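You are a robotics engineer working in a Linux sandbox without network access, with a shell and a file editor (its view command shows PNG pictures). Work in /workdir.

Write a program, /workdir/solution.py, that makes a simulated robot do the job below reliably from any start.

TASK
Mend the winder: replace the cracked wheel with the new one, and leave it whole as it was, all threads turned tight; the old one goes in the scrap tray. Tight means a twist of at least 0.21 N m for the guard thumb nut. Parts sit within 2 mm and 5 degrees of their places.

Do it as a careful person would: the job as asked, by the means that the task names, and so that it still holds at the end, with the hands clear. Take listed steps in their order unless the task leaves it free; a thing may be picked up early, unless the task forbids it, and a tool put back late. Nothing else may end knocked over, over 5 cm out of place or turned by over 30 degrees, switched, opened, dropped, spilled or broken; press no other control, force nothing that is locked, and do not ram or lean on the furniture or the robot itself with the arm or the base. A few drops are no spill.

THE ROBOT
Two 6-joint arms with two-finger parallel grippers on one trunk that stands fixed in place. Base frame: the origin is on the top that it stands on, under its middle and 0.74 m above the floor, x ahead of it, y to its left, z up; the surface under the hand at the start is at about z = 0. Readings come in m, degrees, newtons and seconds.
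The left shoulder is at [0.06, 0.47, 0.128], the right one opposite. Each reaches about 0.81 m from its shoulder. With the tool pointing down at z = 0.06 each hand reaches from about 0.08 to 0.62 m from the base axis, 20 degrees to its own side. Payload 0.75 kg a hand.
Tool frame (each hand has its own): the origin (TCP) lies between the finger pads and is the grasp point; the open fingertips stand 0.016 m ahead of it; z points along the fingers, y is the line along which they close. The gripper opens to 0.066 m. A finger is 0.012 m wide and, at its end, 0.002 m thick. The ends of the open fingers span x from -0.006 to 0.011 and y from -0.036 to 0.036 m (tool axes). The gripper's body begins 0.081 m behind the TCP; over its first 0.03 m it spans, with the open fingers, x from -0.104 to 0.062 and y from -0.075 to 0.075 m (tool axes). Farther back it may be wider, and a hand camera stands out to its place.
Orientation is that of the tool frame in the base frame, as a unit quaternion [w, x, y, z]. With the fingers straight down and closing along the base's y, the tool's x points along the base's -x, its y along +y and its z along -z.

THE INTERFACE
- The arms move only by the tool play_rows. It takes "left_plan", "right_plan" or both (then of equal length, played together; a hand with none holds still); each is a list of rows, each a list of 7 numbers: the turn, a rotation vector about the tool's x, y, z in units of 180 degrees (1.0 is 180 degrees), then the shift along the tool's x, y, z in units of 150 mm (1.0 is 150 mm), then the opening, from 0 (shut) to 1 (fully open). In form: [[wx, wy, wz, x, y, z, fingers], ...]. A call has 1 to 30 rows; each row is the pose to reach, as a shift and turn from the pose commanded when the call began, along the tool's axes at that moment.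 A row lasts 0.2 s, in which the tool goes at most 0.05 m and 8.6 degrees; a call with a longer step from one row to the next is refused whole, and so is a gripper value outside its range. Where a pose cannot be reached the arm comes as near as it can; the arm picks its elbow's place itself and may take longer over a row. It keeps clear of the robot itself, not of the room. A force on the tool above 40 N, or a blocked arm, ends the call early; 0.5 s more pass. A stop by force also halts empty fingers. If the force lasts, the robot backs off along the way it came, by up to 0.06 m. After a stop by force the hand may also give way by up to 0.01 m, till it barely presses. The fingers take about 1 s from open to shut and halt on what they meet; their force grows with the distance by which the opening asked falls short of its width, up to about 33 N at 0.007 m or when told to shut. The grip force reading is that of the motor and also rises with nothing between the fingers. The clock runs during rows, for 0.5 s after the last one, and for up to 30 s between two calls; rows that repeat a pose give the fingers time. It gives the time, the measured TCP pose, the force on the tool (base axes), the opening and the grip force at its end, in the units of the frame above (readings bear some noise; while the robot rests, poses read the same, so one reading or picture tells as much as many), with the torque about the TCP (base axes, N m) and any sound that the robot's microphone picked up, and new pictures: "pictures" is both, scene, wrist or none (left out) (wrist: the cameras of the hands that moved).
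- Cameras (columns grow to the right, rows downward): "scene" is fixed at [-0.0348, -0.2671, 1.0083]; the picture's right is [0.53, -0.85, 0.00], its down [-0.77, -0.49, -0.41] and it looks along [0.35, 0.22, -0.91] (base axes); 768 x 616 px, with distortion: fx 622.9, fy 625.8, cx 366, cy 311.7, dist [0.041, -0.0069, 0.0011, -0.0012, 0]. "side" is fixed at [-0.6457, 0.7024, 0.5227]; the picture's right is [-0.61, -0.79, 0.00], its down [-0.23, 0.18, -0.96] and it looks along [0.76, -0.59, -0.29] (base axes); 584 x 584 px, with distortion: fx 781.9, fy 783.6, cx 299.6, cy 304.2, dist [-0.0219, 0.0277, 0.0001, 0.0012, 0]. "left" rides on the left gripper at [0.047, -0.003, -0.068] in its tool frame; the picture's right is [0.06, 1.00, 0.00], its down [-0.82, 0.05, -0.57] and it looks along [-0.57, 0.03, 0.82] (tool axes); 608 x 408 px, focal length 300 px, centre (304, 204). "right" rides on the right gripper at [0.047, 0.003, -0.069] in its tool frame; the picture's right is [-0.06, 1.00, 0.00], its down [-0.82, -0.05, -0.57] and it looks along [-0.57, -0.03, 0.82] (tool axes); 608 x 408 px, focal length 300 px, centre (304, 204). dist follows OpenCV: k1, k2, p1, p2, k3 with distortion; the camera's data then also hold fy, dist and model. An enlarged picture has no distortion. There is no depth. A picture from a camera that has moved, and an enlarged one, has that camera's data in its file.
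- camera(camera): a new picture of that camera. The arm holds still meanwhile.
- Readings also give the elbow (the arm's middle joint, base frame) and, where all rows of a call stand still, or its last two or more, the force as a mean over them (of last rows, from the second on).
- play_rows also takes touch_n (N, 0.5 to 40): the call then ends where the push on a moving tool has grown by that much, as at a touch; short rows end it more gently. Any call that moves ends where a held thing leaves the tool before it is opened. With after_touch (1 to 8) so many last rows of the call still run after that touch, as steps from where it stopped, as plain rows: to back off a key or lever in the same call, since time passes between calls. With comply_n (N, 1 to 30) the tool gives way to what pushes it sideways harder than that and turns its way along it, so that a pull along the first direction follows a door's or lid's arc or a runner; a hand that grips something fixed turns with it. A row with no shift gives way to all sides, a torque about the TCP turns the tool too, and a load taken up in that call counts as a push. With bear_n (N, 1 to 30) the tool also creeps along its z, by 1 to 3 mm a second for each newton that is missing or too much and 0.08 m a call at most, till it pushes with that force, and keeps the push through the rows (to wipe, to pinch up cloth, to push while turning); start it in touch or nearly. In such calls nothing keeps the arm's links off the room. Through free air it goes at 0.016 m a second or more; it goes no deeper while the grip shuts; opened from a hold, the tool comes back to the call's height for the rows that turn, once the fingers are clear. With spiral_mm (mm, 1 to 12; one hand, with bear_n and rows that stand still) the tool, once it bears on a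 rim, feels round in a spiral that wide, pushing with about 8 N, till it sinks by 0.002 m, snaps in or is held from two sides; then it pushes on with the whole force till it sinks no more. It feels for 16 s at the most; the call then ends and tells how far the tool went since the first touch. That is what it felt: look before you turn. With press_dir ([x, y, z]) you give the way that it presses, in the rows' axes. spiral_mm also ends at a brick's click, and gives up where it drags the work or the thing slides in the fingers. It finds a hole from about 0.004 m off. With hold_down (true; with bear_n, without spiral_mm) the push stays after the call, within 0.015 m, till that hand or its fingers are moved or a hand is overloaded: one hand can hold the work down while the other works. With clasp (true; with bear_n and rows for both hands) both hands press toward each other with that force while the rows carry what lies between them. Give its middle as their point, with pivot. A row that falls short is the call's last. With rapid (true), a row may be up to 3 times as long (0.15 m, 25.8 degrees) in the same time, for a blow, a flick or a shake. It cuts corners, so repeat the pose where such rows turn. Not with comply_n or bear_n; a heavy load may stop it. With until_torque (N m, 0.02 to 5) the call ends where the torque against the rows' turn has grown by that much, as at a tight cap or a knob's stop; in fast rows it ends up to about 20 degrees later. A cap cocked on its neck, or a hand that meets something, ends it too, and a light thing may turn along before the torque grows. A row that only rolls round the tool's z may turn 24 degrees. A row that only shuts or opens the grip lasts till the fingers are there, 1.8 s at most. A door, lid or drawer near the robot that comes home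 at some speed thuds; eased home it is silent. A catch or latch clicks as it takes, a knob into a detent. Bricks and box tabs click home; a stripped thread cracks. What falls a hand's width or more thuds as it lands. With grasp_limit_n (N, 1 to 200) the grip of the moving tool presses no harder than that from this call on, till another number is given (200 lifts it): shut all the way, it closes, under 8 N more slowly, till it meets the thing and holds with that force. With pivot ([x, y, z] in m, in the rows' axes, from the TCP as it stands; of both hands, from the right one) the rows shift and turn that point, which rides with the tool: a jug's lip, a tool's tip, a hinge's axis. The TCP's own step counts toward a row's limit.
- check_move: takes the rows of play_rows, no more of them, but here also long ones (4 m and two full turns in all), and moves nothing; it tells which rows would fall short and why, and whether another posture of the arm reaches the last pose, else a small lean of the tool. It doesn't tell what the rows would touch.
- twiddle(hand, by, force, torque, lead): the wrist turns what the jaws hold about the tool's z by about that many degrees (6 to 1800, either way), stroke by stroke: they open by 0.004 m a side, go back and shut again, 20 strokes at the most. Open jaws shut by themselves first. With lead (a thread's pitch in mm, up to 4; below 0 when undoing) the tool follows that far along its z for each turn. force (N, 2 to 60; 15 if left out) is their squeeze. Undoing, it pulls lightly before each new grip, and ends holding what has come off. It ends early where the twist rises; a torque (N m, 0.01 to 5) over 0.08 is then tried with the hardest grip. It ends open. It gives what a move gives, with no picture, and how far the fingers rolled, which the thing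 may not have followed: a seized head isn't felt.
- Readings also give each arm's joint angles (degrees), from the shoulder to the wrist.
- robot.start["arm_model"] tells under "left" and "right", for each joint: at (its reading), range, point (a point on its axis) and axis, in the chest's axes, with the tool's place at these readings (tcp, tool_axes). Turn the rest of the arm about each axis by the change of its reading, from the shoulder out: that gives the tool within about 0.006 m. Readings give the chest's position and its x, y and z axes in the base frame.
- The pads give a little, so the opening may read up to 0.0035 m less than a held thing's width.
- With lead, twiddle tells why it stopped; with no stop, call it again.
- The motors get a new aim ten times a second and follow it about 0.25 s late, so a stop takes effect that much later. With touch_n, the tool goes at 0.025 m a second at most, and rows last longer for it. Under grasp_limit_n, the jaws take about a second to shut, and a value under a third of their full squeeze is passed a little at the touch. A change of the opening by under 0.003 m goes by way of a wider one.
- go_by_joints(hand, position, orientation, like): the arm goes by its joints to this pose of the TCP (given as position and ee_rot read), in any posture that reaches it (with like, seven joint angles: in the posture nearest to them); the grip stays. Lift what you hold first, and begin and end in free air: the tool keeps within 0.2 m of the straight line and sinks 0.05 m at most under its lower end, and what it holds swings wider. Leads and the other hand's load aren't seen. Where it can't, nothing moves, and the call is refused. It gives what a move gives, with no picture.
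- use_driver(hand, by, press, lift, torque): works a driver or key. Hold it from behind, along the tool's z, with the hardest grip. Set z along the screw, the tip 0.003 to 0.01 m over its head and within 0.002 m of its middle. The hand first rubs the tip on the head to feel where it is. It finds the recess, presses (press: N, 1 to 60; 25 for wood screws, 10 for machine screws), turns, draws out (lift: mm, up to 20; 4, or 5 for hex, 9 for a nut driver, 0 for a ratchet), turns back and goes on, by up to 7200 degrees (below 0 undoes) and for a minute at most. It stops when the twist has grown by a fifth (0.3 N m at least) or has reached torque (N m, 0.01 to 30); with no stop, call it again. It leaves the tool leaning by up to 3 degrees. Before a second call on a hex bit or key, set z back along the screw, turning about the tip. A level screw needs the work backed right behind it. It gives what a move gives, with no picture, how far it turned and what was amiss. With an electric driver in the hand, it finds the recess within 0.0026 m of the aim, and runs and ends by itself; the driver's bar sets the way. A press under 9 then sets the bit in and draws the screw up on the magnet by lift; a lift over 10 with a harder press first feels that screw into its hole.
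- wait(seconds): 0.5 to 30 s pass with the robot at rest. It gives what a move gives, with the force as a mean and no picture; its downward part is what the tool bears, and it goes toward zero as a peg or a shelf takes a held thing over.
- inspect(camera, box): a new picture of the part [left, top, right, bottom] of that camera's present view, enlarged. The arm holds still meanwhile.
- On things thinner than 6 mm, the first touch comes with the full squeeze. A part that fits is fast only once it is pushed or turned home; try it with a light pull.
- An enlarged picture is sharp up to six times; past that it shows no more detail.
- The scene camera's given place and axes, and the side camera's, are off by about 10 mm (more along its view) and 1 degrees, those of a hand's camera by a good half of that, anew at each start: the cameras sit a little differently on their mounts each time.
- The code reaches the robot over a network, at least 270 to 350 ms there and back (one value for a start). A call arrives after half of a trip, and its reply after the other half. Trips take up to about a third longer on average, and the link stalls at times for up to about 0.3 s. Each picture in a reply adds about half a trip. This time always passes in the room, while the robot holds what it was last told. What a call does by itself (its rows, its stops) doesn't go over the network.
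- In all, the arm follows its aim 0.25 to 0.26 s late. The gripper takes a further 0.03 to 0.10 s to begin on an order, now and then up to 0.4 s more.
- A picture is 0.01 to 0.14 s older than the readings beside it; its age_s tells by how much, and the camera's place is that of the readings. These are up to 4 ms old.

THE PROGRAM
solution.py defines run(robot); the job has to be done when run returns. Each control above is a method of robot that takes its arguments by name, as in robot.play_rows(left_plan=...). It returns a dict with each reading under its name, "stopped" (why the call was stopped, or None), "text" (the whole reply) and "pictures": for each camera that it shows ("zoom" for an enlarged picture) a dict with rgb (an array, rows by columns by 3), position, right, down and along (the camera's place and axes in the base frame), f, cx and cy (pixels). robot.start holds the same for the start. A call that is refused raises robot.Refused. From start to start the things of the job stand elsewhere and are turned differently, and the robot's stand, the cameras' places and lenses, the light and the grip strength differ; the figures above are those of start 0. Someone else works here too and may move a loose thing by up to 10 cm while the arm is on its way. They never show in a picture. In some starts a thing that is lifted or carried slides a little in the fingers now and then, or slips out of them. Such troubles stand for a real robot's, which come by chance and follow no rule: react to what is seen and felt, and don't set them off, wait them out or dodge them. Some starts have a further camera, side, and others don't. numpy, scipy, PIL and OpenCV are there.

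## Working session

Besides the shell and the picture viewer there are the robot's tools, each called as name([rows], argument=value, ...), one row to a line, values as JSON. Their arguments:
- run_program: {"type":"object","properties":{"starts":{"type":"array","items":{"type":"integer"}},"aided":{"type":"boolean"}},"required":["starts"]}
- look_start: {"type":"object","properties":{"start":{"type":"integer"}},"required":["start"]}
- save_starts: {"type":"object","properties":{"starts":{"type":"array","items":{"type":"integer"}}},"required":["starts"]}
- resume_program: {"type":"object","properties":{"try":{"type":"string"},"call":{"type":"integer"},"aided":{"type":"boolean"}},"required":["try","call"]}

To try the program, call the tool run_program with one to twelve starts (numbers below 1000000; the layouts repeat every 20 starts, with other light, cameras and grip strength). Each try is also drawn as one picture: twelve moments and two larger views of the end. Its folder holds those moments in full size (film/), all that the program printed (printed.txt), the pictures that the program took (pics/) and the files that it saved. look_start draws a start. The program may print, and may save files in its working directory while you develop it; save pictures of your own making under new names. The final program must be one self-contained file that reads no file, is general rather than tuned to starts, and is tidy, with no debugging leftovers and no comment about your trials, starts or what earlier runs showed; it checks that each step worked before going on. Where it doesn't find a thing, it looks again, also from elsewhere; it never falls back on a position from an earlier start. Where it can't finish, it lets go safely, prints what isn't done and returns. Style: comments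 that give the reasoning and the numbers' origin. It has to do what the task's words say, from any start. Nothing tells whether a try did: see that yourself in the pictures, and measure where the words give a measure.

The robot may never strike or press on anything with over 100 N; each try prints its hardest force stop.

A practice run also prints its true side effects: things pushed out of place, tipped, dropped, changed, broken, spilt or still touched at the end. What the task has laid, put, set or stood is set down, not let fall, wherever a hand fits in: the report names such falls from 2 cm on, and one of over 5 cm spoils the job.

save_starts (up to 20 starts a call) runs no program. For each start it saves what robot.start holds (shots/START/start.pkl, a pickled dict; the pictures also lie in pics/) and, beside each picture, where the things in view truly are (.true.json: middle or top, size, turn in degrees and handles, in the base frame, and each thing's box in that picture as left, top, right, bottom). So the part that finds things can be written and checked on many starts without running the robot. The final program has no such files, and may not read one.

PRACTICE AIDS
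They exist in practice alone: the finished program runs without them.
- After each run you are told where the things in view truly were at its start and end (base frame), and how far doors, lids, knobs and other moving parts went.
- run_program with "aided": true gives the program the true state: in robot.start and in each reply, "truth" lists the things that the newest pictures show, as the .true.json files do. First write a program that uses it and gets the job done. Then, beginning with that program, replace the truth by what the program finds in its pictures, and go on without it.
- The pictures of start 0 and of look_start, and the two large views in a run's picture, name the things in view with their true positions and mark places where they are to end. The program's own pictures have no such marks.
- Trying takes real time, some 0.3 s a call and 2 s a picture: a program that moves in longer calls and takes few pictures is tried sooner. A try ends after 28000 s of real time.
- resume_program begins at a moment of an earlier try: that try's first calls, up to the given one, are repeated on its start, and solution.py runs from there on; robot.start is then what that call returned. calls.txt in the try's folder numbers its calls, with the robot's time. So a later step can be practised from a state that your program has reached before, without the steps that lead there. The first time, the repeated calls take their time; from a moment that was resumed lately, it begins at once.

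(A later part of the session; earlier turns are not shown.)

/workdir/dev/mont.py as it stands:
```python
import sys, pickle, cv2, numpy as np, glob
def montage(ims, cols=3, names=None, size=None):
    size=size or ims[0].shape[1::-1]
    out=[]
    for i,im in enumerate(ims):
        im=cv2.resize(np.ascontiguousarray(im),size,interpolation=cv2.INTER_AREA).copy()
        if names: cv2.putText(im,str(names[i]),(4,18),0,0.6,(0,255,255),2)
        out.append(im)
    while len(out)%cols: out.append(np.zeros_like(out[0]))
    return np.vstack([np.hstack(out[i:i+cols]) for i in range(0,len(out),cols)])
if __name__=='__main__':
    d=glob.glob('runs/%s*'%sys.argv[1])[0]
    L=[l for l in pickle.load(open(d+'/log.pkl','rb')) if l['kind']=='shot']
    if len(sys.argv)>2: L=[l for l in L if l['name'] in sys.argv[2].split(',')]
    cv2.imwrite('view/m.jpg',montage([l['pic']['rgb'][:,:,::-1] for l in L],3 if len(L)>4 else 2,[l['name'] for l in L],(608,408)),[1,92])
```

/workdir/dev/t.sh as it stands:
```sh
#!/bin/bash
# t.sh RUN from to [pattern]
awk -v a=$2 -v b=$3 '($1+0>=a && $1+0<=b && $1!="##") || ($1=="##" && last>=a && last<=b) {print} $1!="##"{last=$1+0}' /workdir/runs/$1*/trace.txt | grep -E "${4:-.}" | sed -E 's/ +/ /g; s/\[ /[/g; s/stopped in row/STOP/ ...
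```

```bash
cd /workdir && cat src/50_bench.py && sed -n 1,260p src/60_job.py
```

```text
# ---------------------------------------------------------------- the bench

ROOM = 0.02  # what the hand keeps from things, where it can: it strays by up to 0.01 m


def outside(excess):
    """Distance from a solid, given by how much a point exceeds its bounds along each axis."""
    return np.linalg.norm(np.maximum(excess, 0), axis=-1) + np.minimum(excess.max(-1), 0)


def from_box(points, xs, ys, top):
    return outside(np.maximum([xs[0], ys[0], -1] - points, points - [xs[1], ys[1], top]))


def from_post(points, middle, radius, top):
    return outside(np.stack([across(points[..., :2] - middle[:2]) - radius, points[..., 2] - top], -1))


def patch(middle, half, step):
    """Bench points in a square."""
    steps = np.arange(-half, half + step / 2, step)
    return grid(steps, steps) + at_height(middle, 0)


def ahead(step):
    """Bench points in front of the robot."""
    return grid(np.arange(-0.05, 0.65, step), np.arange(-0.5, 0.5, step))


def standing(pose):
    """The nearest pose that stands flat on the bench."""
    return Pose(at_height(pose.p, 0), spin(bearing(pose.R[:, 0])))


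class Bench:
    """What stands where. The scene camera's picture of the winder fixes the frame for all else."""

    def __init__(self, robot, parts):
        self.camera, self.parts = Camera(robot, "scene"), parts
        self.winder = self.leaflet = self.tray = self.overview = None

    # -- finding things

    def find_leaflet(self, view):
        """It stands ahead of the robot and shows its face; seen on edge, a streak of glare would pass for it."""
        spots = ahead(0.014)
        for guess, _ in view.candidates(LEAFLET_MARKS, spots[spots[:, 0] > 0.2], range(-60, 61, 5), 8):
            pose, share = view.fit(leaflet_outline, guess, (0.015, 0.015, 0.005), (1, 1, 4))
            if share > 0.5 and angle_between(pose.into(view.pose.p) + [LEAFLET_FOOT, 0, 0], LEAFLET_FACE) < 70:
                return standing(pose)

    def find_winder(self, view):
        for guess, score in view.candidates([SPOOL_MARK] + WINDER_MARKS, ahead(0.005), range(-180, 180, 5)):
            pose, share = view.fit(winder_outline, guess, (0.005, 0.005, 0.001), (0.3, 0.3, 4))
            if score * share > 0.3:
                return standing(pose)

    def find_tray(self, view):
        for guess, score in view.candidates(TRAY_MARKS, ahead(0.006), range(-90, 90, 10), 2):
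            pose, share = view.fit(tray_outline, guess, (0.01, 0.01, 0.005), (1, 1, 8))
            if score > 0.7 and share > 0.35:
                return standing(pose)

    def take_stock(self, view):
        """Tells whether, with this picture, the three large things have been found."""
        self.leaflet = self.leaflet or self.find_leaflet(view)
        self.overview = self.without_leaflet(view)
        self.winder = self.winder or self.find_winder(view)
        self.tray = self.tray or self.find_tray(view)
        return self.leaflet and self.winder and self.tray

    def without_leaflet(self, view):
        """Its drawings look like the parts."""
        if self.leaflet:
            view.mask(self.leaflet.out(LEAFLET_HULL))
        return view

    def confirm(self, look, part, guess):
        """The part's exact pose, if an enlarged picture shows its shape and size near this one."""
        close = self.without_leaflet(look(guess.p, 2.2 * part.radius))
        pose, share = max((close.fit(part.outline, Pose(guess.p, spin(yaw)), 0.003, part.turn_doubt, snap=True)
                           for yaw in part.yaws), key=lambda fitted: fitted[1])
        if share > 0.55 and abs(pose.p[2] - guess.p[2]) < 0.008 and part.looks_right(close, pose):
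            return pose

    def ground(self, spots, but_part):
        """The height of what a part would lie on at these spots."""
        levels = [BODY_TOP * (from_box(self.winder.into(spots), BODY_X, BODY_Y, 1) < 0),
                  TRAY_FLOOR * (from_box(self.tray.into(spots), TRAY_X, TRAY_Y, 1) < 0)]
        return np.max(levels + [part.pose.p[2] * (across(spots - part.pose.p) < part.radius)
                                for part in self.parts if part.pose and part is not but_part], 0)

    def find_part(self, look, part, shunned=()):
        """Seek the part by its colours: on the spindle, and wherever it has room to lie."""
        spots = self.winder.out(grid(np.arange(*BENCH_X, 0.002), np.arange(*BENCH_Y, 0.002)))
        for place in shunned:
            spots = spots[across(spots - place) > 0.015]
        spots[:, 2] = self.ground(spots, part) + part.height
        stack = grid(*self.winder.p[:2], np.arange(part.seated_top, SPINDLE_TIP + part.bore, 0.002) if part.bore else [])
        view = self.without_leaflet(look())
        lying = [guess for guess, _ in view.candidates(part.marks, spots, count=20)
                 if self.distances(guess.p, part).min() > part.height / 2]
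        for guess in [guess for guess, _ in view.candidates(part.marks, stack)] + lying[:4]:
            pose = self.confirm(look, part, guess)
            if pose:
                return pose

    def on_spindle(self, part):
        return across(part.pose.p - self.winder.p) < 0.004

    def in_tray(self, part):
        inside = from_box(self.tray.into(part.pose.p), TRAY_X, TRAY_Y, 1) < -part.radius
        return inside and part.pose.p[2] < TRAY_FLOOR + part.height + 0.005

    # -- keeping clear of them

    def distances(self, points, but_part=None):
        """From each solid to the points."""
        w, t, leaf = self.winder.into(points), self.tray.into(points), self.leaflet.into(points)
        tray = from_box(t, TRAY_X, TRAY_Y, 1)
        face = (leaf + [LEAFLET_FOOT, 0, 0]) @ LEAFLET_FACE
        leaflet = from_box(leaf, (-LEAFLET_FOOT, LEAFLET_FOOT), (-LEAFLET_END, LEAFLET_END), LEAFLET_RIDGE)
        solids = [from_box(w, BODY_X, BODY_Y, BODY_TOP),
                  from_box(w, (-0.013, 0.013), np.add(BODY_Y, (-0.022, 0.022)), 0.008),  # its screwed-down lugs
                  from_post(w, SPOOL, SPOOL_RADIUS, 0.098), from_post(w, BOBBIN, BOBBIN_RADIUS, 0.068),
                  from_post(w, (0, 0), 0.004, SPINDLE_TIP), from_post(w, (0.022, 0), 0.002, 0.062),  # a brass pin
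                  outside(np.stack([np.maximum(tray, -tray - TRAY_WALL), t[..., 2] - TRAY_RIM], -1)),
                  np.maximum(face, leaflet) - 0.008,  # it is light, and seen only from afar
                  from_post(points, (0, 0), 0.045, 0.06), from_post(points, (0, 0), 0.03, 1),  # the robot's trunk
                  from_post(points, (0.06, 0.47), 0.11, 0.05), from_post(points, (0.06, -0.47), 0.11, 0.05)]
        return np.array(solids + [from_post(points, part.pose.p, part.radius, part.pose.p[2])
                                  for part in self.parts if part.pose and part is not but_part])

    def crowding(self, poses, points, but_part=None):
        """For a body in each of these poses: 0 if it has room all round, 1 for each thing it touches."""
        nearest = self.distances(np.array([pose.out(points) for pose in poses]), but_part).min(-1)
        return (np.maximum(1 - nearest / ROOM, 0) ** 2).sum(0)

    def near_wall(self, elbows):
        """The like for an elbow, which is 0.09 m wide."""
        gaps = self.winder.into(elbows)[:, 1] - BENCH_Y[0] - 0.045
        return np.maximum(1 - gaps / ROOM, 0) ** 2

    def free_spots(self, part, arms):
        """Places on the bare bench that these arms reach, with room round the part; the best first."""
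        spots = patch(self.winder.p, 0.3, 0.01)
        room = self.distances(spots + UP * 0.01, part).min(0) - part.radius
        spots, room = spots[room > 0.012], room[room > 0.012]
        bare = self.overview.scan([(wood, np.vstack([circle(0.015), circle(0.035), circle(0.055)]))], spots)
        cost = across(spots - self.winder.p) + 3 * np.maximum(0.04 - room, 0) + 0.5 * (1 - bare)
        cost += 2 * np.maximum(0.16 - across(spots), 0)  # nearer the trunk, the hand can't turn every way
        for arm in arms:  # each keeps to its own side, which leaves the middle free for handing over
            cost += 2 * np.maximum(across(spots - arm.shoulder) - 0.45, 0)
        offered = []
        for spot in spots[np.argsort(cost)]:
            if (spot[0] > 0 and all(across(spot - other) > 0.03 for other in offered)
                    and all(arm.reaches(spot + UP * 0.09) and across(spot - arm.shoulder) > 0.25 for arm in arms)):
                offered.append(spot)
                yield spot

# ---------------------------------------------------------------- the job

HOVER = 0.05       # above a grasp: the part is in full view, and the fingers clear the spindle
SIGHT_YAW = -30    # to the winder: the camera sees three of its edges and the spool, and the fingers miss the pin
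TIGHT = 0.21       # N m, as asked
TIGHTEN_TO = 0.33  # half as much again, as the twist is only reckoned from the motor's torque
# A bore finds the spindle's chamfered tip from 2 mm off. If it doesn't, the aim is varied by as
# much: first along the camera's line of sight (the tool's x), which the camera judges worst.
AIMS = 0.002 * np.array([(0, 0, 0), (1, 0, 0), (-1, 0, 0), (0, 1, 0), (0, -1, 0), (1.5, 1, 0), (1.5, -1, 0),
                         (-1.5, 1, 0), (-1.5, -1, 0)])


class Job:
    def __init__(self, robot):
        self.arms = [Arm(robot, "left"), Arm(robot, "right")]
        self.arm = None  # the one at work
        self.nut, self.guard = Nut(), Guard()
        self.old, self.new = Wheel("cracked wheel", old_tyre), Wheel("new wheel", new_tyre)
        self.bench = Bench(robot, [self.nut, self.guard, self.old, self.new])

    # -- getting about

    def home(self, arm):
        """High over the arm's own side of the bench, out of the scene camera's way."""
        return pointing_down((0.27, 0.45 * np.sign(arm.shoulder[1]), 0.31), 0)

    def over_spindle(self, height):
        return at_height(self.bench.winder.p, height)

    def body(self):
        """Points on the hand and on what it holds."""
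        arm = self.arm
        points = hand_points(arm.opening)
        return np.vstack([points, arm.held.out(arm.load.hull(0))]) if arm.load else points

    def travel(self, goal):
        """Go up, across and down, by the shortest way that leaves room."""
        arm, bench, start, body = self.arm, self.bench, self.arm.tool, self.body()
        aside = unit(np.cross(UP, goal.p - start.p))
        ways = []
        for lift in (0, 0.03, 0.06, 0.1):
            height = max(start.p[2], goal.p[2]) + lift
            for rise, fall in ((height, height), (start.p[2] + lift, goal.p[2] + lift)):
                up, over = Pose(at_height(start.p, rise), start.R), Pose(at_height(goal.p, fall), goal.R)
                level = arm.line(up, over, 0.015, 7)
                for bow in (0, -0.05, 0.05, -0.12, 0.12):
                    bowed = [pose.shifted(aside * bow * np.sin(np.pi * (k + 1) / len(level)))
                             for k, pose in enumerate(level)]
                    way = arm.line(start, up, 0.015) + bowed + arm.line(over, goal, 0.015)
                    length = np.linalg.norm(np.diff([pose.p for pose in way], axis=0), axis=1).sum()
                    ways.append((length, way))
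        queue = sorted((length, False, k) for k, (length, _) in enumerate(ways))
        while queue:  # a way costs at least its length, so only the short ones need rating
            cost, rated, k = queue.pop(0)
            way = [arm.within_reach(pose) for pose in ways[k][1]]
            if not rated:
                cost += 0.3 * (bench.crowding(way, body) + bench.near_wall([arm.elbow(pose) for pose in way])).sum()
                queue = sorted(queue + [(cost, True, k)])
            elif not any(arm.blocked(arm.route(*way))):
                return arm.go(*way)
        raise OutOfReach(f"there is no way for the {arm.side} arm")

    def rise(self, height):
        """Straight up, till the TCP is about that high. Going up, it trails its aim by 0.01 m."""
        arm = self.arm
        for _ in range(3):
            if arm.tool.p[2] < height - 0.006:
                arm.go(Pose(at_height(arm.tool.p, height + 0.01), arm.tool.R), step=0.012)

    def park(self):
        if self.arm:
            self.travel(self.home(self.arm))
            self.arm = None

    def take_over(self, arm):
        if arm is not self.arm:
            self.park()
            self.arm = arm
        if not arm.calibrated:
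            self.get_bearings()

    def get_bearings(self):
        """Measure where the arm's camera sits and by how much its readings are off."""
        arm, bench, winder = self.arm, self.bench, self.bench.winder
        arm.open(0.05)  # the fingers read true once they have moved
        arm.open(FULL_OPENING)
        yaw, spots = bearing(winder.R[:, 0]), patch(winder.p, 0.2, 0.008)
        for swung, height in ((0, 0.19), (-40, 0.17), (40, 0.17), (-80, 0.2), (80, 0.2), (0, 0.23)):
            place = winder.out([0, 0.02, height]) - spin(yaw + swung) @ [0.025, 0, 0]
            self.travel(pointing_down(place, yaw + swung))
            arm.camera.balance(bench.without_leaflet(arm.look()), spots[bench.distances(spots).min(0) > 0.02])
            if arm.calibrated or arm.calibrate():
                view = self.view_past_parts()
                for guess, _ in view.candidates(WINDER_MARKS + [SPOOL_MARK], patch(winder.p, 0.07, 0.003), [yaw]):
                    found, share = view.fit(winder_outline, guess, 0.01, 4)
                    if share > 0.55:
                        arm.correct(winder @ found.inverse() @ arm.tool)
                        return
        raise Trouble(f"the {arm.side} hand's camera doesn't make out the winder")

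    def view_past_parts(self):
        arm = self.arm
        view = arm.look()
        for part in self.bench.parts:
            pose = arm.tool @ arm.held if part is arm.load else part.pose
            if pose:
                view.mask(pose.out(part.hull()))
        return view

    def sight(self):
        """Measure the tool's true pose anew, against the winder."""
        arm, winder = self.arm, self.bench.winder
        view = self.view_past_parts()
        for doubt in (1, 3):
            found, share = view.fit(winder_outline, winder, 0.002 * doubt, doubt)
            if share > 0.55:
                arm.correct(winder @ found.inverse() @ arm.tool)
                return

    def tool_for(self, part, p, held=None, worst=np.inf):
        """The tool's best pose for the part at p: to grasp it there or, given how it is held, to put it there."""
        arm, winder = self.arm, self.bench.winder
        at_spindle = across(p - winder.p) < 0.01
        liked = bearing(winder.R[:, 0]) + SIGHT_YAW if at_spindle else arm.heading(p) + arm.roll(arm.tool)
        sight_line = np.linspace(arm.mount.p, [part.radius, 0, 0.005], 12)
        points = np.vstack([hand_points(part.opening), sight_line])
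        options = []
        for swung in range(-180, 180, 10):
            tool = Pose(p, spin(liked + swung)) @ (held or part.grasped).inverse()
            if not held:
                tool = arm.within_reach(tool.shifted(UP * 0.02))
                tool = tool.shifted(p - UP * 0.006 - tool.out(part.grasped.p + UP * 0.006))
            crowding = self.bench.crowding([tool.shifted(UP * z) for z in (0, 0.025, HOVER)], points, part).max()
            askew = 0 if held else 10 * abs(tool.R[2, 1])  # the pads must meet the part square on
            options.append((crowding + askew + abs(swung) / (200 if at_spindle else 1000), tool))
        return self.best_of(options, worst)

    def best_of(self, options, worst=np.inf):
        """Of these costs and poses, the cheapest pose that the arm can take."""
        arm = self.arm
        options = sorted(((cost + 300 * max(0.01 - arm.slack(tool), 0) + 10 * (abs(arm.roll(tool)) > ROLL_LIMIT - 15), tool)
                          for cost, tool in options), key=lambda option: option[0])
        for cost, tool in options:
            if cost < min(options[0][0] + 1, worst) and not arm.blocked(arm.route(tool.shifted(UP * HOVER), tool))[-1]:
                return tool
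        raise OutOfReach(f"there is no room for the {arm.side} hand")

    # -- finding things

    def lookouts(self):
        """Ways to look for something, the quickest first. The hands must be empty."""
        if self.arm:
            yield self.arm.look
            yield self.bench.camera.look
            self.park()
        yield self.bench.camera.look
        for arm in self.arms:
            self.arm = arm
            for y in (0.28, 0.08):
                place = np.array([0.26, y * np.sign(arm.shoulder[1]), 0.33])  # above the leaflet's ridge
                for roll in (0, 120, -120):
                    arm.go(pointing_down(place, arm.heading(place) + roll))
                    yield arm.look
            arm.go(self.home(arm))
            self.arm = None

    def search(self, name, find):
        for look in self.lookouts():
            found = find(look)
            if found:
                return found
        raise Trouble(f"{name} can't be found")

    def survey(self):
        """Take both hands out of the scene camera's way, and see what stands where."""
        bench = self.bench
        for arm in self.arms:
            # The hands start just in front of the leaflet's ridge: back off from it first.
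            back = arm.tool.p + [-0.06, 0.1 * (self.home(arm).p[1] - arm.tool.p[1]), 0]
            arm.go(Pose(at_height(back, max(back[2], 0.29)), arm.tool.R), self.home(arm))
        bench.camera.balance(bench.camera.look(), patch((0.25, 0), 0.25, 0.01))
        self.search("the winder, the tray or the leaflet", lambda look: bench.take_stock(look()))
        for part in (self.nut, self.guard, self.old):
            part.pose = Pose(self.over_spindle(part.seated_top))
        self.new.pose = bench.find_part(bench.camera.look, self.new)

    def see(self, part, within):
        """Look at the part from where the hand is. Tells whether it lies where it was thought to."""
        bench, expected = self.bench, part.pose
        if bench.on_spindle(part):
            self.sight()
        found = bench.confirm(self.arm.look, part, expected) or bench.find_part(self.arm.look, part)
        part.pose = found or expected
        return found and np.linalg.norm(found.p - expected.p) < within

    # -- handling parts

    def working_point(self, p):
        """Where the TCP must be able to point straight down, to work at p."""
        return at_height(p, 0.115 if across(p - self.bench.winder.p) < 0.01 else 0.05)

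    def arm_for(self, *places):
        """The arm that reaches all these places best; failing that, the first of them."""
        def rank(arm):
            slacks = [arm.slack(pointing_down(self.working_point(p), 0)) for p in places]
            reaches = all(arm.reaches(self.working_point(p)) for p in places)
            return reaches, (min(slacks) + 0.02 * (arm is self.arm) if reaches else slacks[0])
        return max(self.arms, key=rank)

    def locate(self, part, shunned=()):
        """Find the part, wherever it has got to. Gives the part or, if it stands on its rim, that shape of it."""
        def find(look):
            for shape in (part, OnRim(part)):
                shape.pose = self.bench.find_part(look, shape, shunned)
                if shape.pose:
                    return shape
        return self.search(f"the {part.name}", find)

    def pick(self, part, target):
        """Lift the part, with the arm that suits the target."""
        bench, shunned = self.bench, []
        for _ in range(8):
            shape = part if part.pose else self.locate(part, shunned)
            self.take_over(self.arm_for(shape.pose.p, target))
            arm, expected = self.arm, shape.pose
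            arm.open(FULL_OPENING)
            self.travel(self.tool_for(shape, shape.pose.p).shifted(UP * HOVER))
            if not self.see(shape, 0.012):
                if shape.pose is expected:
                    shunned.append(expected.p)
                    part.pose = None
            elif shape is not part:
                self.topple(shape)
            elif self.unscrew() if part is self.nut and bench.on_spindle(part) else self.grasp(part):
                clear = SPINDLE_TIP + 0.012 if bench.on_spindle(part) else part.pose.p[2] + 0.015
                arm.load, part.pose = part, None
                self.rise(clear + part.height + arm.held.p[2])
                return
            else:
                arm.open(FULL_OPENING)
                self.rise(part.pose.p[2] + HOVER)
        raise Trouble(f"the {part.name} can't be grasped")

    def topple(self, shape):
        """Lay a part that stands on its rim flat, with a push of the fingertips just under its top."""
        arm, bench, part = self.arm, self.bench, shape.part
        gap, options = 0.006, []  # so far open, the two tips push it squarely
        for way in (shape.pose.R[:, 0], -shape.pose.R[:, 0]):
            lying = Pose(shape.pose.p + way * (part.radius + part.height / 2) + UP * (part.height - shape.height))
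            for yaw in (bearing(way), bearing(-way)):
                start = pointing_down(shape.pose.p - way * (part.height / 2 + 0.015) + UP * 0.007, yaw)
                crowding = bench.crowding([start, start.shifted(way * 0.03)], hand_points(gap)).max()
                options.append((crowding + bench.crowding([lying], part.hull())[0], start))
        start = self.best_of(options)
        way, expected = unit(at_height(shape.pose.p - start.p, 0)), shape.pose.p
        self.travel(start.shifted(UP * 0.03))
        if self.see(shape, 0.012):
            arm.open(gap)
            arm.settle(start.shifted(shape.pose.p - expected))
```

```bash
cd /workdir && sed -n 260,520p src/60_job.py; cat dev/build.sh dev/drop.py dev/ed.py dev/f.sh
```

```text
            arm.settle(start.shifted(shape.pose.p - expected))
            arm.shift(way * (0.018 + part.height) + UP * 0.012)  # the edge rises as it tips, and must not be held down
            self.rise(expected[2] + HOVER)
            arm.open(FULL_OPENING)

    def grasp(self, part):
        """Lower the open fingers round the part, with a look before they pass its top and one at the end."""
        arm = self.arm
        arm.open(part.opening)
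        grasp = self.tool_for(part, part.pose.p)
        for above, within in ((0.018, 0.007), (0.0, 0.005)):
            goal = grasp.shifted(UP * above)
            arm.centre(goal, 0.002)
            arm.lower(goal)
            expected = part.pose.p
            if not self.see(part, within):
                return False
            grasp = grasp.shifted(part.pose.p - expected)
        arm.settle(grasp)
        return arm.tool.p[2] < grasp.p[2] + 0.004 and arm.shut_on(part)

    def measure_load(self):
        """See how the part sits in the fingers, where it may have slid. Tells whether it was made out."""
        arm, part = self.arm, self.arm.load
        view = arm.look(arm.tool.out(arm.held.p), 1.7 * part.radius)
        # Between flat pads it can hardly shift along their closing line, nor tilt except about that line.
        view.pose = arm.mount
        for doubt in (1, 2.5):
            shift = np.array([0.002, 0.001, 0.002]) * doubt
            held, share = view.fit(part.outline, arm.held, shift, (1, 2 * doubt, 0.1), snap=True)
            if share > 0.55:
                arm.held = held
                return True
        return False

    def put_down(self, part, p):
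        """Set the held part down with its foot at p. Tells whether it met the ground there and was let go."""
        arm = self.arm
        goal = self.tool_for(part, p + UP * part.height, arm.held, worst=1)
        self.travel(goal.shifted(UP * 0.035))
        arm.lower(goal.shifted(UP * 0.012))
        landed = abs(arm.sink(goal.p[2], 4)) < 0.007
        if landed:
            arm.open(part.opening)
        self.rise(goal.p[2] + HOVER)
        return landed

    def set_aside(self, part, arms=None):
        self.measure_load()
        for spot in islice(self.bench.free_spots(part, arms or [self.arm]), 12):
            with suppress(OutOfReach):
                if self.put_down(part, spot):
                    return self.see(part, 0.15) and not self.bench.on_spindle(part)
        raise Trouble(f"the {part.name} can't be set down")

    def scrap(self, part):
        """Set the held part down in the tray, which may have been moved since it was last seen."""
        arm, bench = self.arm, self.bench
        expected = bench.tray.p
        # The camera sees past the held part only on its own side of the fingers.
        tool = self.tool_for(part, expected + UP * 0.02, arm.held)
        self.travel(Pose(at_height(expected + 0.025 * tool.R[:, 0], 0.125), tool.R))
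        tray = bench.find_tray(self.view_past_parts()) or bench.find_tray(bench.camera.look())
        if not tray:
            self.set_aside(part)
            bench.tray = self.search("the tray", lambda look: bench.find_tray(look()))
            return False
        bench.tray = tray
        self.measure_load()
        if across(tray.p - expected) > 0.02 or not self.put_down(part, tray.p + UP * TRAY_FLOOR):
            return False
        return self.see(part, 0.03) and bench.in_tray(part)

    def slip_on(self, part, top):
        """Put the held part over the spindle and down, till its top face is at that height."""
        arm, place, travel = self.arm, self.over_spindle(top), SPINDLE_TIP + part.bore - top
        self.measure_load()
        self.travel(self.tool_for(part, place, arm.held).shifted(UP * (travel + part.height - part.bore + 0.018)))
        for aim in AIMS:
            for above in (0.012, 0.005):
                self.sight()
                self.measure_load()
                seated = self.tool_for(part, place, arm.held)
                entry = seated.shifted(UP * (travel + above))
                arm.centre(entry, 0.003)
                arm.lower(entry)
            arm.centre(entry.shifted(entry.R @ aim), 0.0006)
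            left, before = arm.sink(seated.p[2], 6), np.inf
            while 0.003 < left < before - 0.005:  # it rests on the tip, or it binds
                arm.wiggle()
                left, before = arm.sink(seated.p[2], 10), left
            if left <= 0.003:
                arm.open(part.opening)
                part.pose = Pose(place)
                return
            self.rise(entry.p[2] + 0.01)
        raise Trouble(f"the {part.name} doesn't go on the spindle")

    def fit_on(self, part):
        self.slip_on(part, part.seated_top)
        self.rise(part.seated_top + HOVER - 0.02)
        return self.see(part, 0.002)

    def bring(self, part, target, put):
        """Carry the part to target(), where put(part) lays it and tells whether it is right."""
        for _ in range(12):
            try:
                if not (self.arm and self.arm.load):
                    self.pick(part, target())
                arm = self.arm
                if self.arm_for(target(), arm.tool.p) is not arm and not arm.reaches(self.working_point(target())):
                    self.set_aside(part, self.arms)  # for the other arm to take
                elif put(part):
                    return
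            except Mishap as mishap:
                print(f"{mishap}; trying again")
                if not self.arm.load:
                    self.arm.open(FULL_OPENING)
                self.rise(max(self.arm.tool.p[2] + 0.02, 0.08))
        raise Trouble(f"the {part.name} doesn't get to its place")

    # -- the nut

    def thread_left(self):
        return self.nut.pose.p[2] - self.nut.seated_top

    def grip_nut(self, roll):
        """Let go of the nut, roll the wrist to that angle, see where the nut is and take a new grip."""
        arm, nut = self.arm, self.nut
        arm.open(nut.opening - 0.003)
        arm.twist(roll - arm.roll(arm.read))
        nut.pose = self.bench.confirm(arm.look, nut, nut.pose) or nut.pose
        arm.settle(Pose(nut.pose.p + UP * nut.bite, upright(arm.tool.R)))
        if not arm.shut_on(nut):
            raise Mishap("the fingers missed the nut")

    def turn_nut(self, degrees, **options):
        """One stroke, in which the hand follows the thread. Tells whether the nut ran freely."""
        arm, nut = self.arm, self.nut
        before = arm.roll(arm.read)
        rise = np.clip(PITCH * degrees / 360, -max(self.thread_left(), 0), max(THREAD_TRAVEL - self.thread_left(), 0))
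        free = arm.twist(degrees, rise, **options)
        nut.pose = nut.pose.shifted(UP * rise * (arm.roll(arm.read) - before) / degrees)
        return free

    def unscrew(self):
        """Turn the nut till a light pull lifts it."""
        arm = self.arm
        self.grip_nut(arm.roll(arm.read))
        first, last = arm.roll_range()
        for _ in range(30):
            self.grip_nut(first)
            near_end = self.thread_left() > THREAD_TRAVEL - 0.002
            self.turn_nut(last - first)
            if near_end:
                before = arm.tool.p[2]
                arm.shift(UP * 0.022, step=0.004, touch_n=12)
                if arm.tool.p[2] > before + 0.004:
                    return True
        raise Trouble("the nut doesn't come off")

    def screw_on(self, nut):
        arm = self.arm
        self.slip_on(nut, nut.seated_top + THREAD_TRAVEL)
        last, first = arm.roll_range()
        for _ in range(30):
            self.grip_nut(first)
            if self.thread_left() > THREAD_TRAVEL - 0.0005:
                arm.shift(-UP * 0.002)  # a light push lets the thread catch
            if self.turn_nut(last - first, until_torque=0.14) and arm.moment < 0.14:
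                continue
            if self.thread_left() > 0.003:  # it binds before it is home: never force a thread
                self.turn_nut(first - arm.roll(arm.read))
            elif self.tighten(first, last):
                self.rise(nut.seated_top + HOVER)
                return True
        raise Trouble("the nut doesn't get tight")

    def tighten(self, first, last):
        """Turn the seated nut on in small steps. Tells whether it then bears the twist asked for, with a margin."""
        arm, nut = self.arm, self.nut
        # The wrist's own friction is read with open fingers, in the same way of turning.
        arm.open(nut.opening - 0.003)
        arm.twist(min(first, last + 230) - arm.roll(arm.read))
        friction = []
        for _ in range(3):
            arm.twist(-5, rest=3)
            friction.append(arm.moment)
        self.grip_nut(arm.roll(arm.read))
        twists = [0.0]
        while arm.roll(arm.aim) > last + 5 and np.mean(twists[-2:]) < TIGHTEN_TO and twists[-1] < TIGHTEN_TO + 0.06:
            arm.twist(-5, rest=3)
            twists.append(arm.moment - np.mean(friction))
        arm.open(nut.opening)
        borne = np.mean(sorted(twists)[-2:])
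        print(f"the nut bears {borne:.2f} N m")
        return borne > 1.25 * TIGHT

    # -- all of it

    def check(self):
        """With the hands away, see that the nut is home and the cracked wheel is still in the tray."""
        bench = self.bench
        self.park()
        bench.tray = self.search("the tray", lambda look: bench.find_tray(look()))
        for part in (self.nut, self.old):
            part.pose = bench.confirm(bench.camera.look, part, part.pose) or self.locate(part).pose
        if not bench.in_tray(self.old):
            self.bring(self.old, self.tray, self.scrap)

    def spindle(self):
        return self.bench.winder.p

    def tray(self):
        return self.bench.tray.p

    def steps(self):
        return [("see what stands where", self.survey),
                ("unscrew the thumb nut", lambda: self.bring(self.nut, self.spindle, self.set_aside)),
                ("take off the guard", lambda: self.bring(self.guard, self.spindle, self.set_aside)),
                ("put the cracked wheel in the tray", lambda: self.bring(self.old, self.tray, self.scrap)),
                ("fit the new wheel", lambda: self.bring(self.new, self.spindle, self.fit_on)),
                ("fit the guard", lambda: self.bring(self.guard, self.spindle, self.fit_on)),
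                ("screw the nut on tight", lambda: self.bring(self.nut, self.spindle, self.screw_on)),
                ("look it all over", self.check)]

    def withdraw(self):
        """Set down what is still held, let go and take the hand away."""
        arm = self.arm
        if arm:
            if arm.load:
                self.set_aside(arm.load)
            arm.open(min(max(arm.opening, 0.03) + 0.012, FULL_OPENING))
            self.rise(0.14)
            self.park()


def run(robot):
    job = Job(robot)
    steps = job.steps()
    try:
        while steps:
            steps[0][1]()
            print("done:", steps.pop(0)[0])
    except (Trouble, robot.Refused) as trouble:
        print(f"stopped, as {trouble}. Not done:", "; ".join(name for name, _ in steps))
    try:
        job.withdraw()
    except (Trouble, robot.Refused) as trouble:
        print(f"the hand can't withdraw, as {trouble}")
#!/bin/bash
# usage: build.sh            final program;  build.sh dev [RUN CALL]   with hooks (and replay)
cd /workdir; cat src/*.py > solution.py
if [ -n "$1" ]; then
  if [ -n "$2" ]; then echo "REPLAY=('$2',$3)" >> solution.py; else echo "REPLAY=None" >> solution.py; fi
  cat dev/hooks.py >> solution.py
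fi
python3 -m py_compile solution.py

# practice only: drop parts on purpose, to try the recovery
RNG=np.random.default_rng(int(time.time()*1000)%2**31); DROPS=dict(n=0,due=None,load=None,told=0); P_DROP=0.6; MAXD=7; USE_TRUTH=True
def play(self,aims,_p=Arm.play,**o):
    if self.load is not DROPS['load']:
        DROPS['load']=self.load; DROPS['due']=int(RNG.integers(3,40)) if self.load and DROPS['n']<MAXD and RNG.random()<P_DROP else None
    if self.load and DROPS['due'] is not None and not o:
        k=DROPS['due']
        if k<len(aims):
            if k: _p(self,aims[:k])
            part=self.load; DROPS.update(n=DROPS['n']+1,due=None,load=None,at=mm(self.tool.p-JOB.bench.winder.p).round())
            self.grip=min((2*part.radius+0.004)/FULL_OPENING,1); _p(self,(aims[k:k+2]*2)[:2] if 0 else aims[k:k+2]); self.grip=0; _p(self,[self.aim]); self.load=None
            raise Mishap('dropped')
        DROPS['due']-=len(aims)
    return _p(self,aims,**o)
Arm.play=play
def locate(self,part,shunned=(),_l=Job.locate):
    DROPS["loc"]=DROPS.get("loc",0)+1
    if DROPS["loc"]>16: raise SystemExit
    self.bench.camera.look(); t=SPY.truth.get(TRUE[part.name]); fresh=t and t['n']>=SPY.n
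    if not t: return _l(self,part,shunned)
    _print('FELL' if DROPS['told']<DROPS['n'] else ' now',part.name,DROPS.get('at'),'->',mm(np.array(t['centre'])-SPY.spindle).round(),'tilt',t['tilt'],'' if fresh else 'stale'); DROPS['told']=DROPS['n']
    if t['centre'][2]<-0.05: raise SystemExit
    if USE_TRUTH and t['tilt']>8 and fresh:
        arm=self.arm or self.arms[0]; c=np.array(t['centre'])-SPY.spindle+self.bench.winder.p; rim=OnRim(part)
        self.park(); self.bench.camera.look(); self.bench.camera.look(c,2.2*part.radius); self.take_over(self.arm_for(c)); arm=self.arm; arm.open(FULL_OPENING)
        for dy in (-60,0,60):
            with suppress(OutOfReach):
                self.travel(self.tool_for(rim,c+UP*part.radius).shifted(UP*HOVER)); r=arm.roll(arm.read)
                if dy: self.travel(Pose(arm.tool.p+UP*0.03,spin(dy if abs(r+dy)<150 else -2*dy)@arm.tool.R))
                arm.look(); arm.look(c,2.2*part.radius)
        if abs(t['tilt']-90)>8: raise SystemExit
        rim.pose=Pose(c+UP*part.radius,spin(t['yaw']+90)); see=self.see
        self.see=lambda s,w: self.bench.confirm(arm.look,s,s.pose) or True
        self.topple(rim); self.see=see
        return locate(self,part,shunned)
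    return _l(self,part,shunned)
Job.locate=locate
_print0=print
def print(*a,**k):
    if str(a[0]).startswith(('dropped','the nut bears')): return say('##',*a)
    _print0(*a,**k)
def sub(p,a,b,n=1):
    p='/workdir/'+p; s=open(p).read(); assert a in s,(p,a); assert n==0 or s.count(a)==n,(s.count(a),a); open(p,'w').write(s.replace(a,b))
def between(p,a,b,new):
    p='/workdir/'+p; s=open(p).read(); i=s.index(a); j=s.index(b,i) if b else len(s); open(p,'w').write(s[:i]+new+s[j:])
#!/bin/bash
# compact trace: f.sh RUN from to [pattern] [width]
/workdir/dev/t.sh $1 $2 $3 "${4:-^ *[0-9]+ +(fit|scan)|##}" 400 | sed -E 's/moved \[[^]]*\] \[[^]]*\]//; s/winder_outline/W/; s/>find_part//; s/>candidates//; s/truetilt/tt/; s/share //; s/ +/ /g; s/(cracked|new) wheel/\1/; s/thumb nut/nut/; s/the commanded pose.*//' | cut -c1-${5:-170}
```

```bash
cd /workdir && cat dev/hooks.py dev/lib.py dev/showfit.py dev/t.sh; ls runs | tail -30
```

```text
# ======================= development hooks =======================
import pickle, time, glob, traceback, sys
np.set_printoptions(precision=4, suppress=True, linewidth=220)
LOG=[]; TRACE=open('trace.txt','w'); FITS=[]
def mm(v): return np.round(np.asarray(v)*1000,1)
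def say(*a): print(*a,file=TRACE,flush=True)
_print=print
def print(*a,**k):
    if 'file' in k: return _print(*a,**k)
    say('##',*a)
    if not str(a[0]).startswith('done'): _print(*a)
def pack(r):
    r=dict(r); r['pictures']={k:{**{a:b for a,b in p.items() if a!='rgb'},'png':cv2.imencode('.png',p['rgb'])[1]} for k,p in (r.get('pictures') or {}).items()}
    return r
def unpack(r):
    r=dict(r); r['pictures']={k:{**p,'rgb':cv2.imdecode(p['png'],1)} for k,p in r['pictures'].items()}
    return r
def where():
    names=[f.name for f in traceback.extract_stack() if f.name not in ('<module>','<lambda>','run','_run','call','where','wrapped','play','<listcomp>','fit') and f.filename==__file__]
    return '>'.join(names[-3:])
class Spy:
    def __init__(s,robot):
        s._r=robot; s.start=robot.start; s.Refused=robot.Refused; s.n=0; s.truth={}; s.queue=[]
        if REPLAY:
            old=pickle.load(open(glob.glob('/workdir/runs/%s*/log.pkl'%REPLAY[0])[0],'rb'))
            s.start=unpack(old[0]['r']); s.queue=old[1:REPLAY[1]+1]
        LOG.append(dict(n=0,call='start',r=pack(s.start))); s.keep(s.start)
    def keep(s,r):
        for t in r.get('truth') or []:
            if 'centre' in t: s.truth[t['name']]={**t,'n':s.n}
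    def __getattr__(s,name):
        def call(**kw):
            if s.queue:
                l=s.queue.pop(0); assert l['call']==name,('replay differs',l['n'],l['call'],name); r=unpack(l['r'])
            else: r=getattr(s._r,name)(**kw)
            s.n+=1; s.keep(r); LOG.append(dict(n=s.n,call=name,kw=kw,r=pack(r),where=where()))
            if name=='play_rows':
                a=[a for a in JOB.arms if a.side+'_plan' in kw][0]; sd=a.side; W=JOB.bench.winder
                p=np.array(r[sd+'_position'])+a.shift_error-(W.p if W else 0)
                more=[l for l in r['text'].split('\n') if l and not l.startswith(('left_','right_','left joints','right joints','chest','time','stopped'))]
                say('%4d %s %5.0f %s'%(s.n,sd[0],r['time'],where()),len(kw[sd+'_plan']),'p',*mm(p),'lag',*mm(a.aim.p-a.read.p).round().astype(int),'F',*r[sd+'_force'],'M',r[sd+'_moment'][2],'o',round(r[sd+'_opening']*1000,1),(r['stopped'] or '')[:150],*more)
                for m in more:
                    if 'leant' in m or 'reach' in m: _print(s.n,m[:120])
            if name=='check_move' and 'short' in r['text']: say('%4d    check %s'%(s.n,where()),re.sub(r'(\d+, )+',lambda m:m[0].split()[0]+'..',r['text'])[:140])
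            return r
        return call
TRUE={'thumb nut':'guard thumb nut','guard':'wheel guard','cracked wheel':'cracked wheel','new wheel':'new wheel'}
def truth_of(part):
    t=SPY.truth.get(TRUE[part.name]); 
    if not t or t['n']<SPY.n-1 or SPY.spindle is None: return None
    return np.array(t['centre'])+UP*part.height/2-SPY.spindle, t.get('tilt')
_fit=View.fit
def fit(self,outline,guess,sd,td,snap=False):
    pose,share=_fit(self,outline,guess,sd,td,snap)
    part=[p for p in JOB.bench.parts if p.outline==outline]; kind=part[0].name if part else outline.__name__; more=''
    if isinstance(getattr(outline,'__self__',None),OnRim):
        kind='rim '+outline.__self__.name; t=SPY.truth.get(TRUE[outline.__self__.name]); more='yaw %.0f err %s true %s %s'%(bearing(pose.R[:,0]),mm(pose.p-UP*outline.__self__.radius-JOB.bench.winder.p-np.array(t['centre'])+SPY.spindle),t['yaw'],t['tilt']) if t else ''
    if part and JOB.bench.winder:
        inhand=where().endswith('measure_load'); P=JOB.arm.tool@pose if inhand else pose; t=truth_of(part[0])
        more='at %s tilt %.1f'%(mm(P.p-JOB.bench.winder.p),angle_between(P.R[:,2],UP))+(' ERR %s truetilt %s'%(mm(P.p-JOB.bench.winder.p-t[0]),t[1]) if t else '')+(' held %s'%mm(pose.p) if inhand else '')
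    say('%4d    fit %s %s share %.2f moved %s %s'%(SPY.n,where(),kind,share,mm(pose.p-guess.p),np.round(np.degrees(rotvec_of(pose.R@guess.R.T)),1)),more)
    FITS.append(dict(n=SPY.n,kind=kind,where=where(),cam=(self.pose.p,self.pose.R),guess=(guess.p,guess.R),got=(pose.p,pose.R),share=share,sd=sd,td=td,snap=snap,mask=cv2.imencode('.png',self.masked)[1],truth=part and truth_of(part[0]),W=JOB.bench.winder and (JOB.bench.winder.p,JOB.bench.winder.R),tool=JOB.arm and (JOB.arm.tool.p,JOB.arm.tool.R),opening=JOB.arm and JOB.arm.opening))
    return pose,share
View.fit=fit
_cand=View.candidates
def candidates(self,*a,**k):
    c=_cand(self,*a,**k); say('%4d    scan %s'%(SPY.n,where()),[round(float(s),2) for _,s in c]); return c
View.candidates=candidates
_init=Job.__init__
def init(self,robot):
    global JOB; JOB=self; _init(self,robot)
Job.__init__=init
_run=run
def run(robot):
    global SPY
    SPY=Spy(robot); g=SPY.truth.get('wheel guard'); SPY.spindle=at_height(g['centre'],0) if g else None; t=time.time()
    try: _run(SPY)
    except Exception: _print(traceback.format_exc()[-900:]); say(traceback.format_exc())
    finally:
        pickle.dump(LOG,open('log.pkl','wb')); pickle.dump(FITS,open('fits.pkl','wb')); _print('real s',round(time.time()-t))
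import glob, pickle, cv2, numpy as np
for _f in sorted(glob.glob('/workdir/src/*.py')): exec(compile(open(_f).read(),_f,'exec'))
np.set_printoptions(precision=4, suppress=True, linewidth=220)
from mont import montage
def mm(v): return np.round(np.asarray(v)*1000,1)
def load(run):
    L=pickle.load(open(glob.glob('/workdir/runs/%s*/log.pkl'%run)[0],'rb'))
    for l in L:
        for p in (l.get('r',{}).get('pictures') or {}).values():
            if 'png' in p: p['rgb']=cv2.imdecode(p.pop('png'),1)
    return L
def draw(view,outline,pose,im=None,reach=3):
    if im is None:
        im=view.rgb[:,:,::-1].astype(np.uint8).copy()
        cv2.drawContours(im,cv2.findContours(view.masked,cv2.RETR_LIST,cv2.CHAIN_APPROX_SIMPLE)[0],-1,(255,128,0),1)
    for p,t,n,a,b in outline(pose.into(view.pose.p)):
        if not len(p): continue
        e,nn,seen,found=view.edges(pose.out(p),t@pose.R.T,n@pose.R.T,a,b,reach)
        uv=view.project(pose.out(p))
        for u,ee,s,f in zip(uv,e,seen,found):
            if s: cv2.circle(im,(int(round(u[0])),int(round(u[1]))),1,(0,255,0) if f and np.linalg.norm(u-ee)<1.2 else (255,0,255),-1)
    return im
def fits(run):
    d=glob.glob('/workdir/runs/%s*'%run)[0]
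    L={l['n']:l for l in pickle.load(open(d+'/log.pkl','rb'))}
    for f in pickle.load(open(d+'/fits.pkl','rb')):
        f['pic']=list(L[f['n']]['r']['pictures'].values())[0]; f['run']=d.split('/')[-1]
        yield f
def view_of(f):
    v=View({**f['pic'],'rgb':cv2.imdecode(f['pic']['png'],1)}); v.pose=Pose(*f['cam']); v.masked=cv2.imdecode(f['mask'],0); return v
def parts(): return {p.name:p for p in (Nut(),Guard(),Wheel('cracked wheel',old_tyre),Wheel('new wheel',new_tyre))}
def outline_of(f): return parts()[f['kind']].outline if f['kind'] in parts() else fingers_outline(f['opening']) if f['kind']=='<lambda>' else globals()[f['kind']]
from lib import *
import sys
ims=[];names=[]
for arg in sys.argv[1:]:
    run,ns=arg.split(':'); ns=[int(x) for x in ns.split(',')]; F={f['n']:f for f in fits(run)}
    L=None
    for n in ns:
        if n in F: f=F[n]; ims.append(draw(view_of(f),outline_of(f),Pose(*f['got']))); names.append('%s %d %.2f'%(run[-7:],n,f['share']))
        else:
            L=L or {l['n']:l for l in load(run)}; ims.append(list(L[n]['r']['pictures'].values())[0]['rgb'][:,:,::-1]); names.append('%s %d'%(run[-7:],n))
sz=(608,408) if len(ims)<=6 else (456,306)
cv2.imwrite('view/m.jpg',montage(ims,2 if len(ims) in(2,4) else 3 if len(ims)<=9 else 4,names,sz),[1,90])
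#!/bin/bash
# t.sh RUN from to [pattern]
awk -v a=$2 -v b=$3 '($1+0>=a && $1+0<=b && $1!="##") || ($1=="##" && last>=a && last<=b) {print} $1!="##"{last=$1+0}' /workdir/runs/$1*/trace.txt | grep -E "${4:-.}" | sed -E 's/ +/ /g; s/\[ /[/g; s/stopped in row/STOP/; s/\((left|right) hand\): //' | cut -c1-${5:-210}
021_start13
021_start15
021_start16
021_start17
021_start18
021_start2
021_start3
021_start6
021_start7
021_start8
021_start9
022_start0
022_start11
022_start12
022_start16
022_start18
022_start19
022_start5
022_start8
023_start18
024_start100
024_start101
024_start102
024_start103
024_start105
024_start106
024_start109
024_start110
024_start111
024_start113
```

```bash
cd /workdir && for s in 101 103 110 111; do echo == $s; ls runs/024_start$s | head -20 | tr '\n' ' '; grep -h "FELL\| now" runs/024_start$s/printed.txt | head -20; done
```

```text
== 101
calls.txt film film.png fits.pkl log.pkl pics printed.txt solution.py trace.txt FELL thumb nut [-88. -24.  92.] -> [-86. -28.   8.] tilt 0 
FELL thumb nut [-88. -34.  74.] -> [-91. -39.   8.] tilt 0 
FELL cracked wheel [ -1.  -2. 118.] -> [ 12. -56.  66.] tilt 90 
 now cracked wheel [ -1.  -2. 118.] -> [ 27. -42.  53.] tilt 0 
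FELL cracked wheel [ -46. -246.  123.] -> [ -43. -248.   11.] tilt 0 
FELL cracked wheel [ -50. -247.  123.] -> [ -47. -251.   11.] tilt 0 
FELL cracked wheel [ -50. -252.   65.] -> [ -48. -255.   11.] tilt 0 
FELL guard [-61. -68. 141.] -> [-242. -200.   13.] tilt 180 
== 103
calls.txt film film.png fits.pkl log.pkl pics printed.txt solution.py trace.txt FELL thumb nut [-97.  28.  90.] -> [-113.   38.   15.] tilt 90 
 now thumb nut [-97.  28.  90.] -> [-146.   63.    8.] tilt 180 
== 110
calls.txt film film.png fits.pkl log.pkl pics printed.txt solution.py trace.txt FELL thumb nut [ -3.   4. 145.] -> [-25.  28.  61.] tilt 90 
 now thumb nut [ -3.   4. 145.] -> [-39.  46.  54.] tilt 0 
FELL cracked wheel [  0.  -6. 119.] -> [ -3. -46.  62.] tilt 148 
== 111
calls.txt film film.png fits.pkl log.pkl pics printed.txt solution.py trace.txt FELL thumb nut [-99. -49.  48.] -> [-98. -50.   8.] tilt 0 
FELL thumb nut [-99. -48.  47.] -> [-99. -48.   8.] tilt 0 
FELL new wheel [ -2.   1. 131.] -> [-175.   40.   20.] tilt 90 
 now new wheel [ -2.   1. 131.] -> [-175.   40.   20.] tilt 90 
 now new wheel [ -2.   1. 131.] -> [-175.   40.   20.] tilt 90 
 now new wheel [ -2.   1. 131.] -> [-175.   40.   20.] tilt 90 
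 now new wheel [ -2.   1. 131.] -> [-175.   40.   20.] tilt 90 
 now new wheel [ -2.   1. 131.] -> [-175.   40.   20.] tilt 90 
 now new wheel [ -2.   1. 131.] -> [-175.   40.   20.] tilt 90 
 now new wheel [ -2.   1. 131.] -> [-175.   40.   20.] tilt 90 
 now new wheel [ -2.   1. 131.] -> [-175.   40.   20.] tilt 90 
 now new wheel [ -2.   1. 131.] -> [-175.   40.   20.] tilt 90 
 now new wheel [ -2.   1. 131.] -> [-175.   40.   20.] tilt 90 
```

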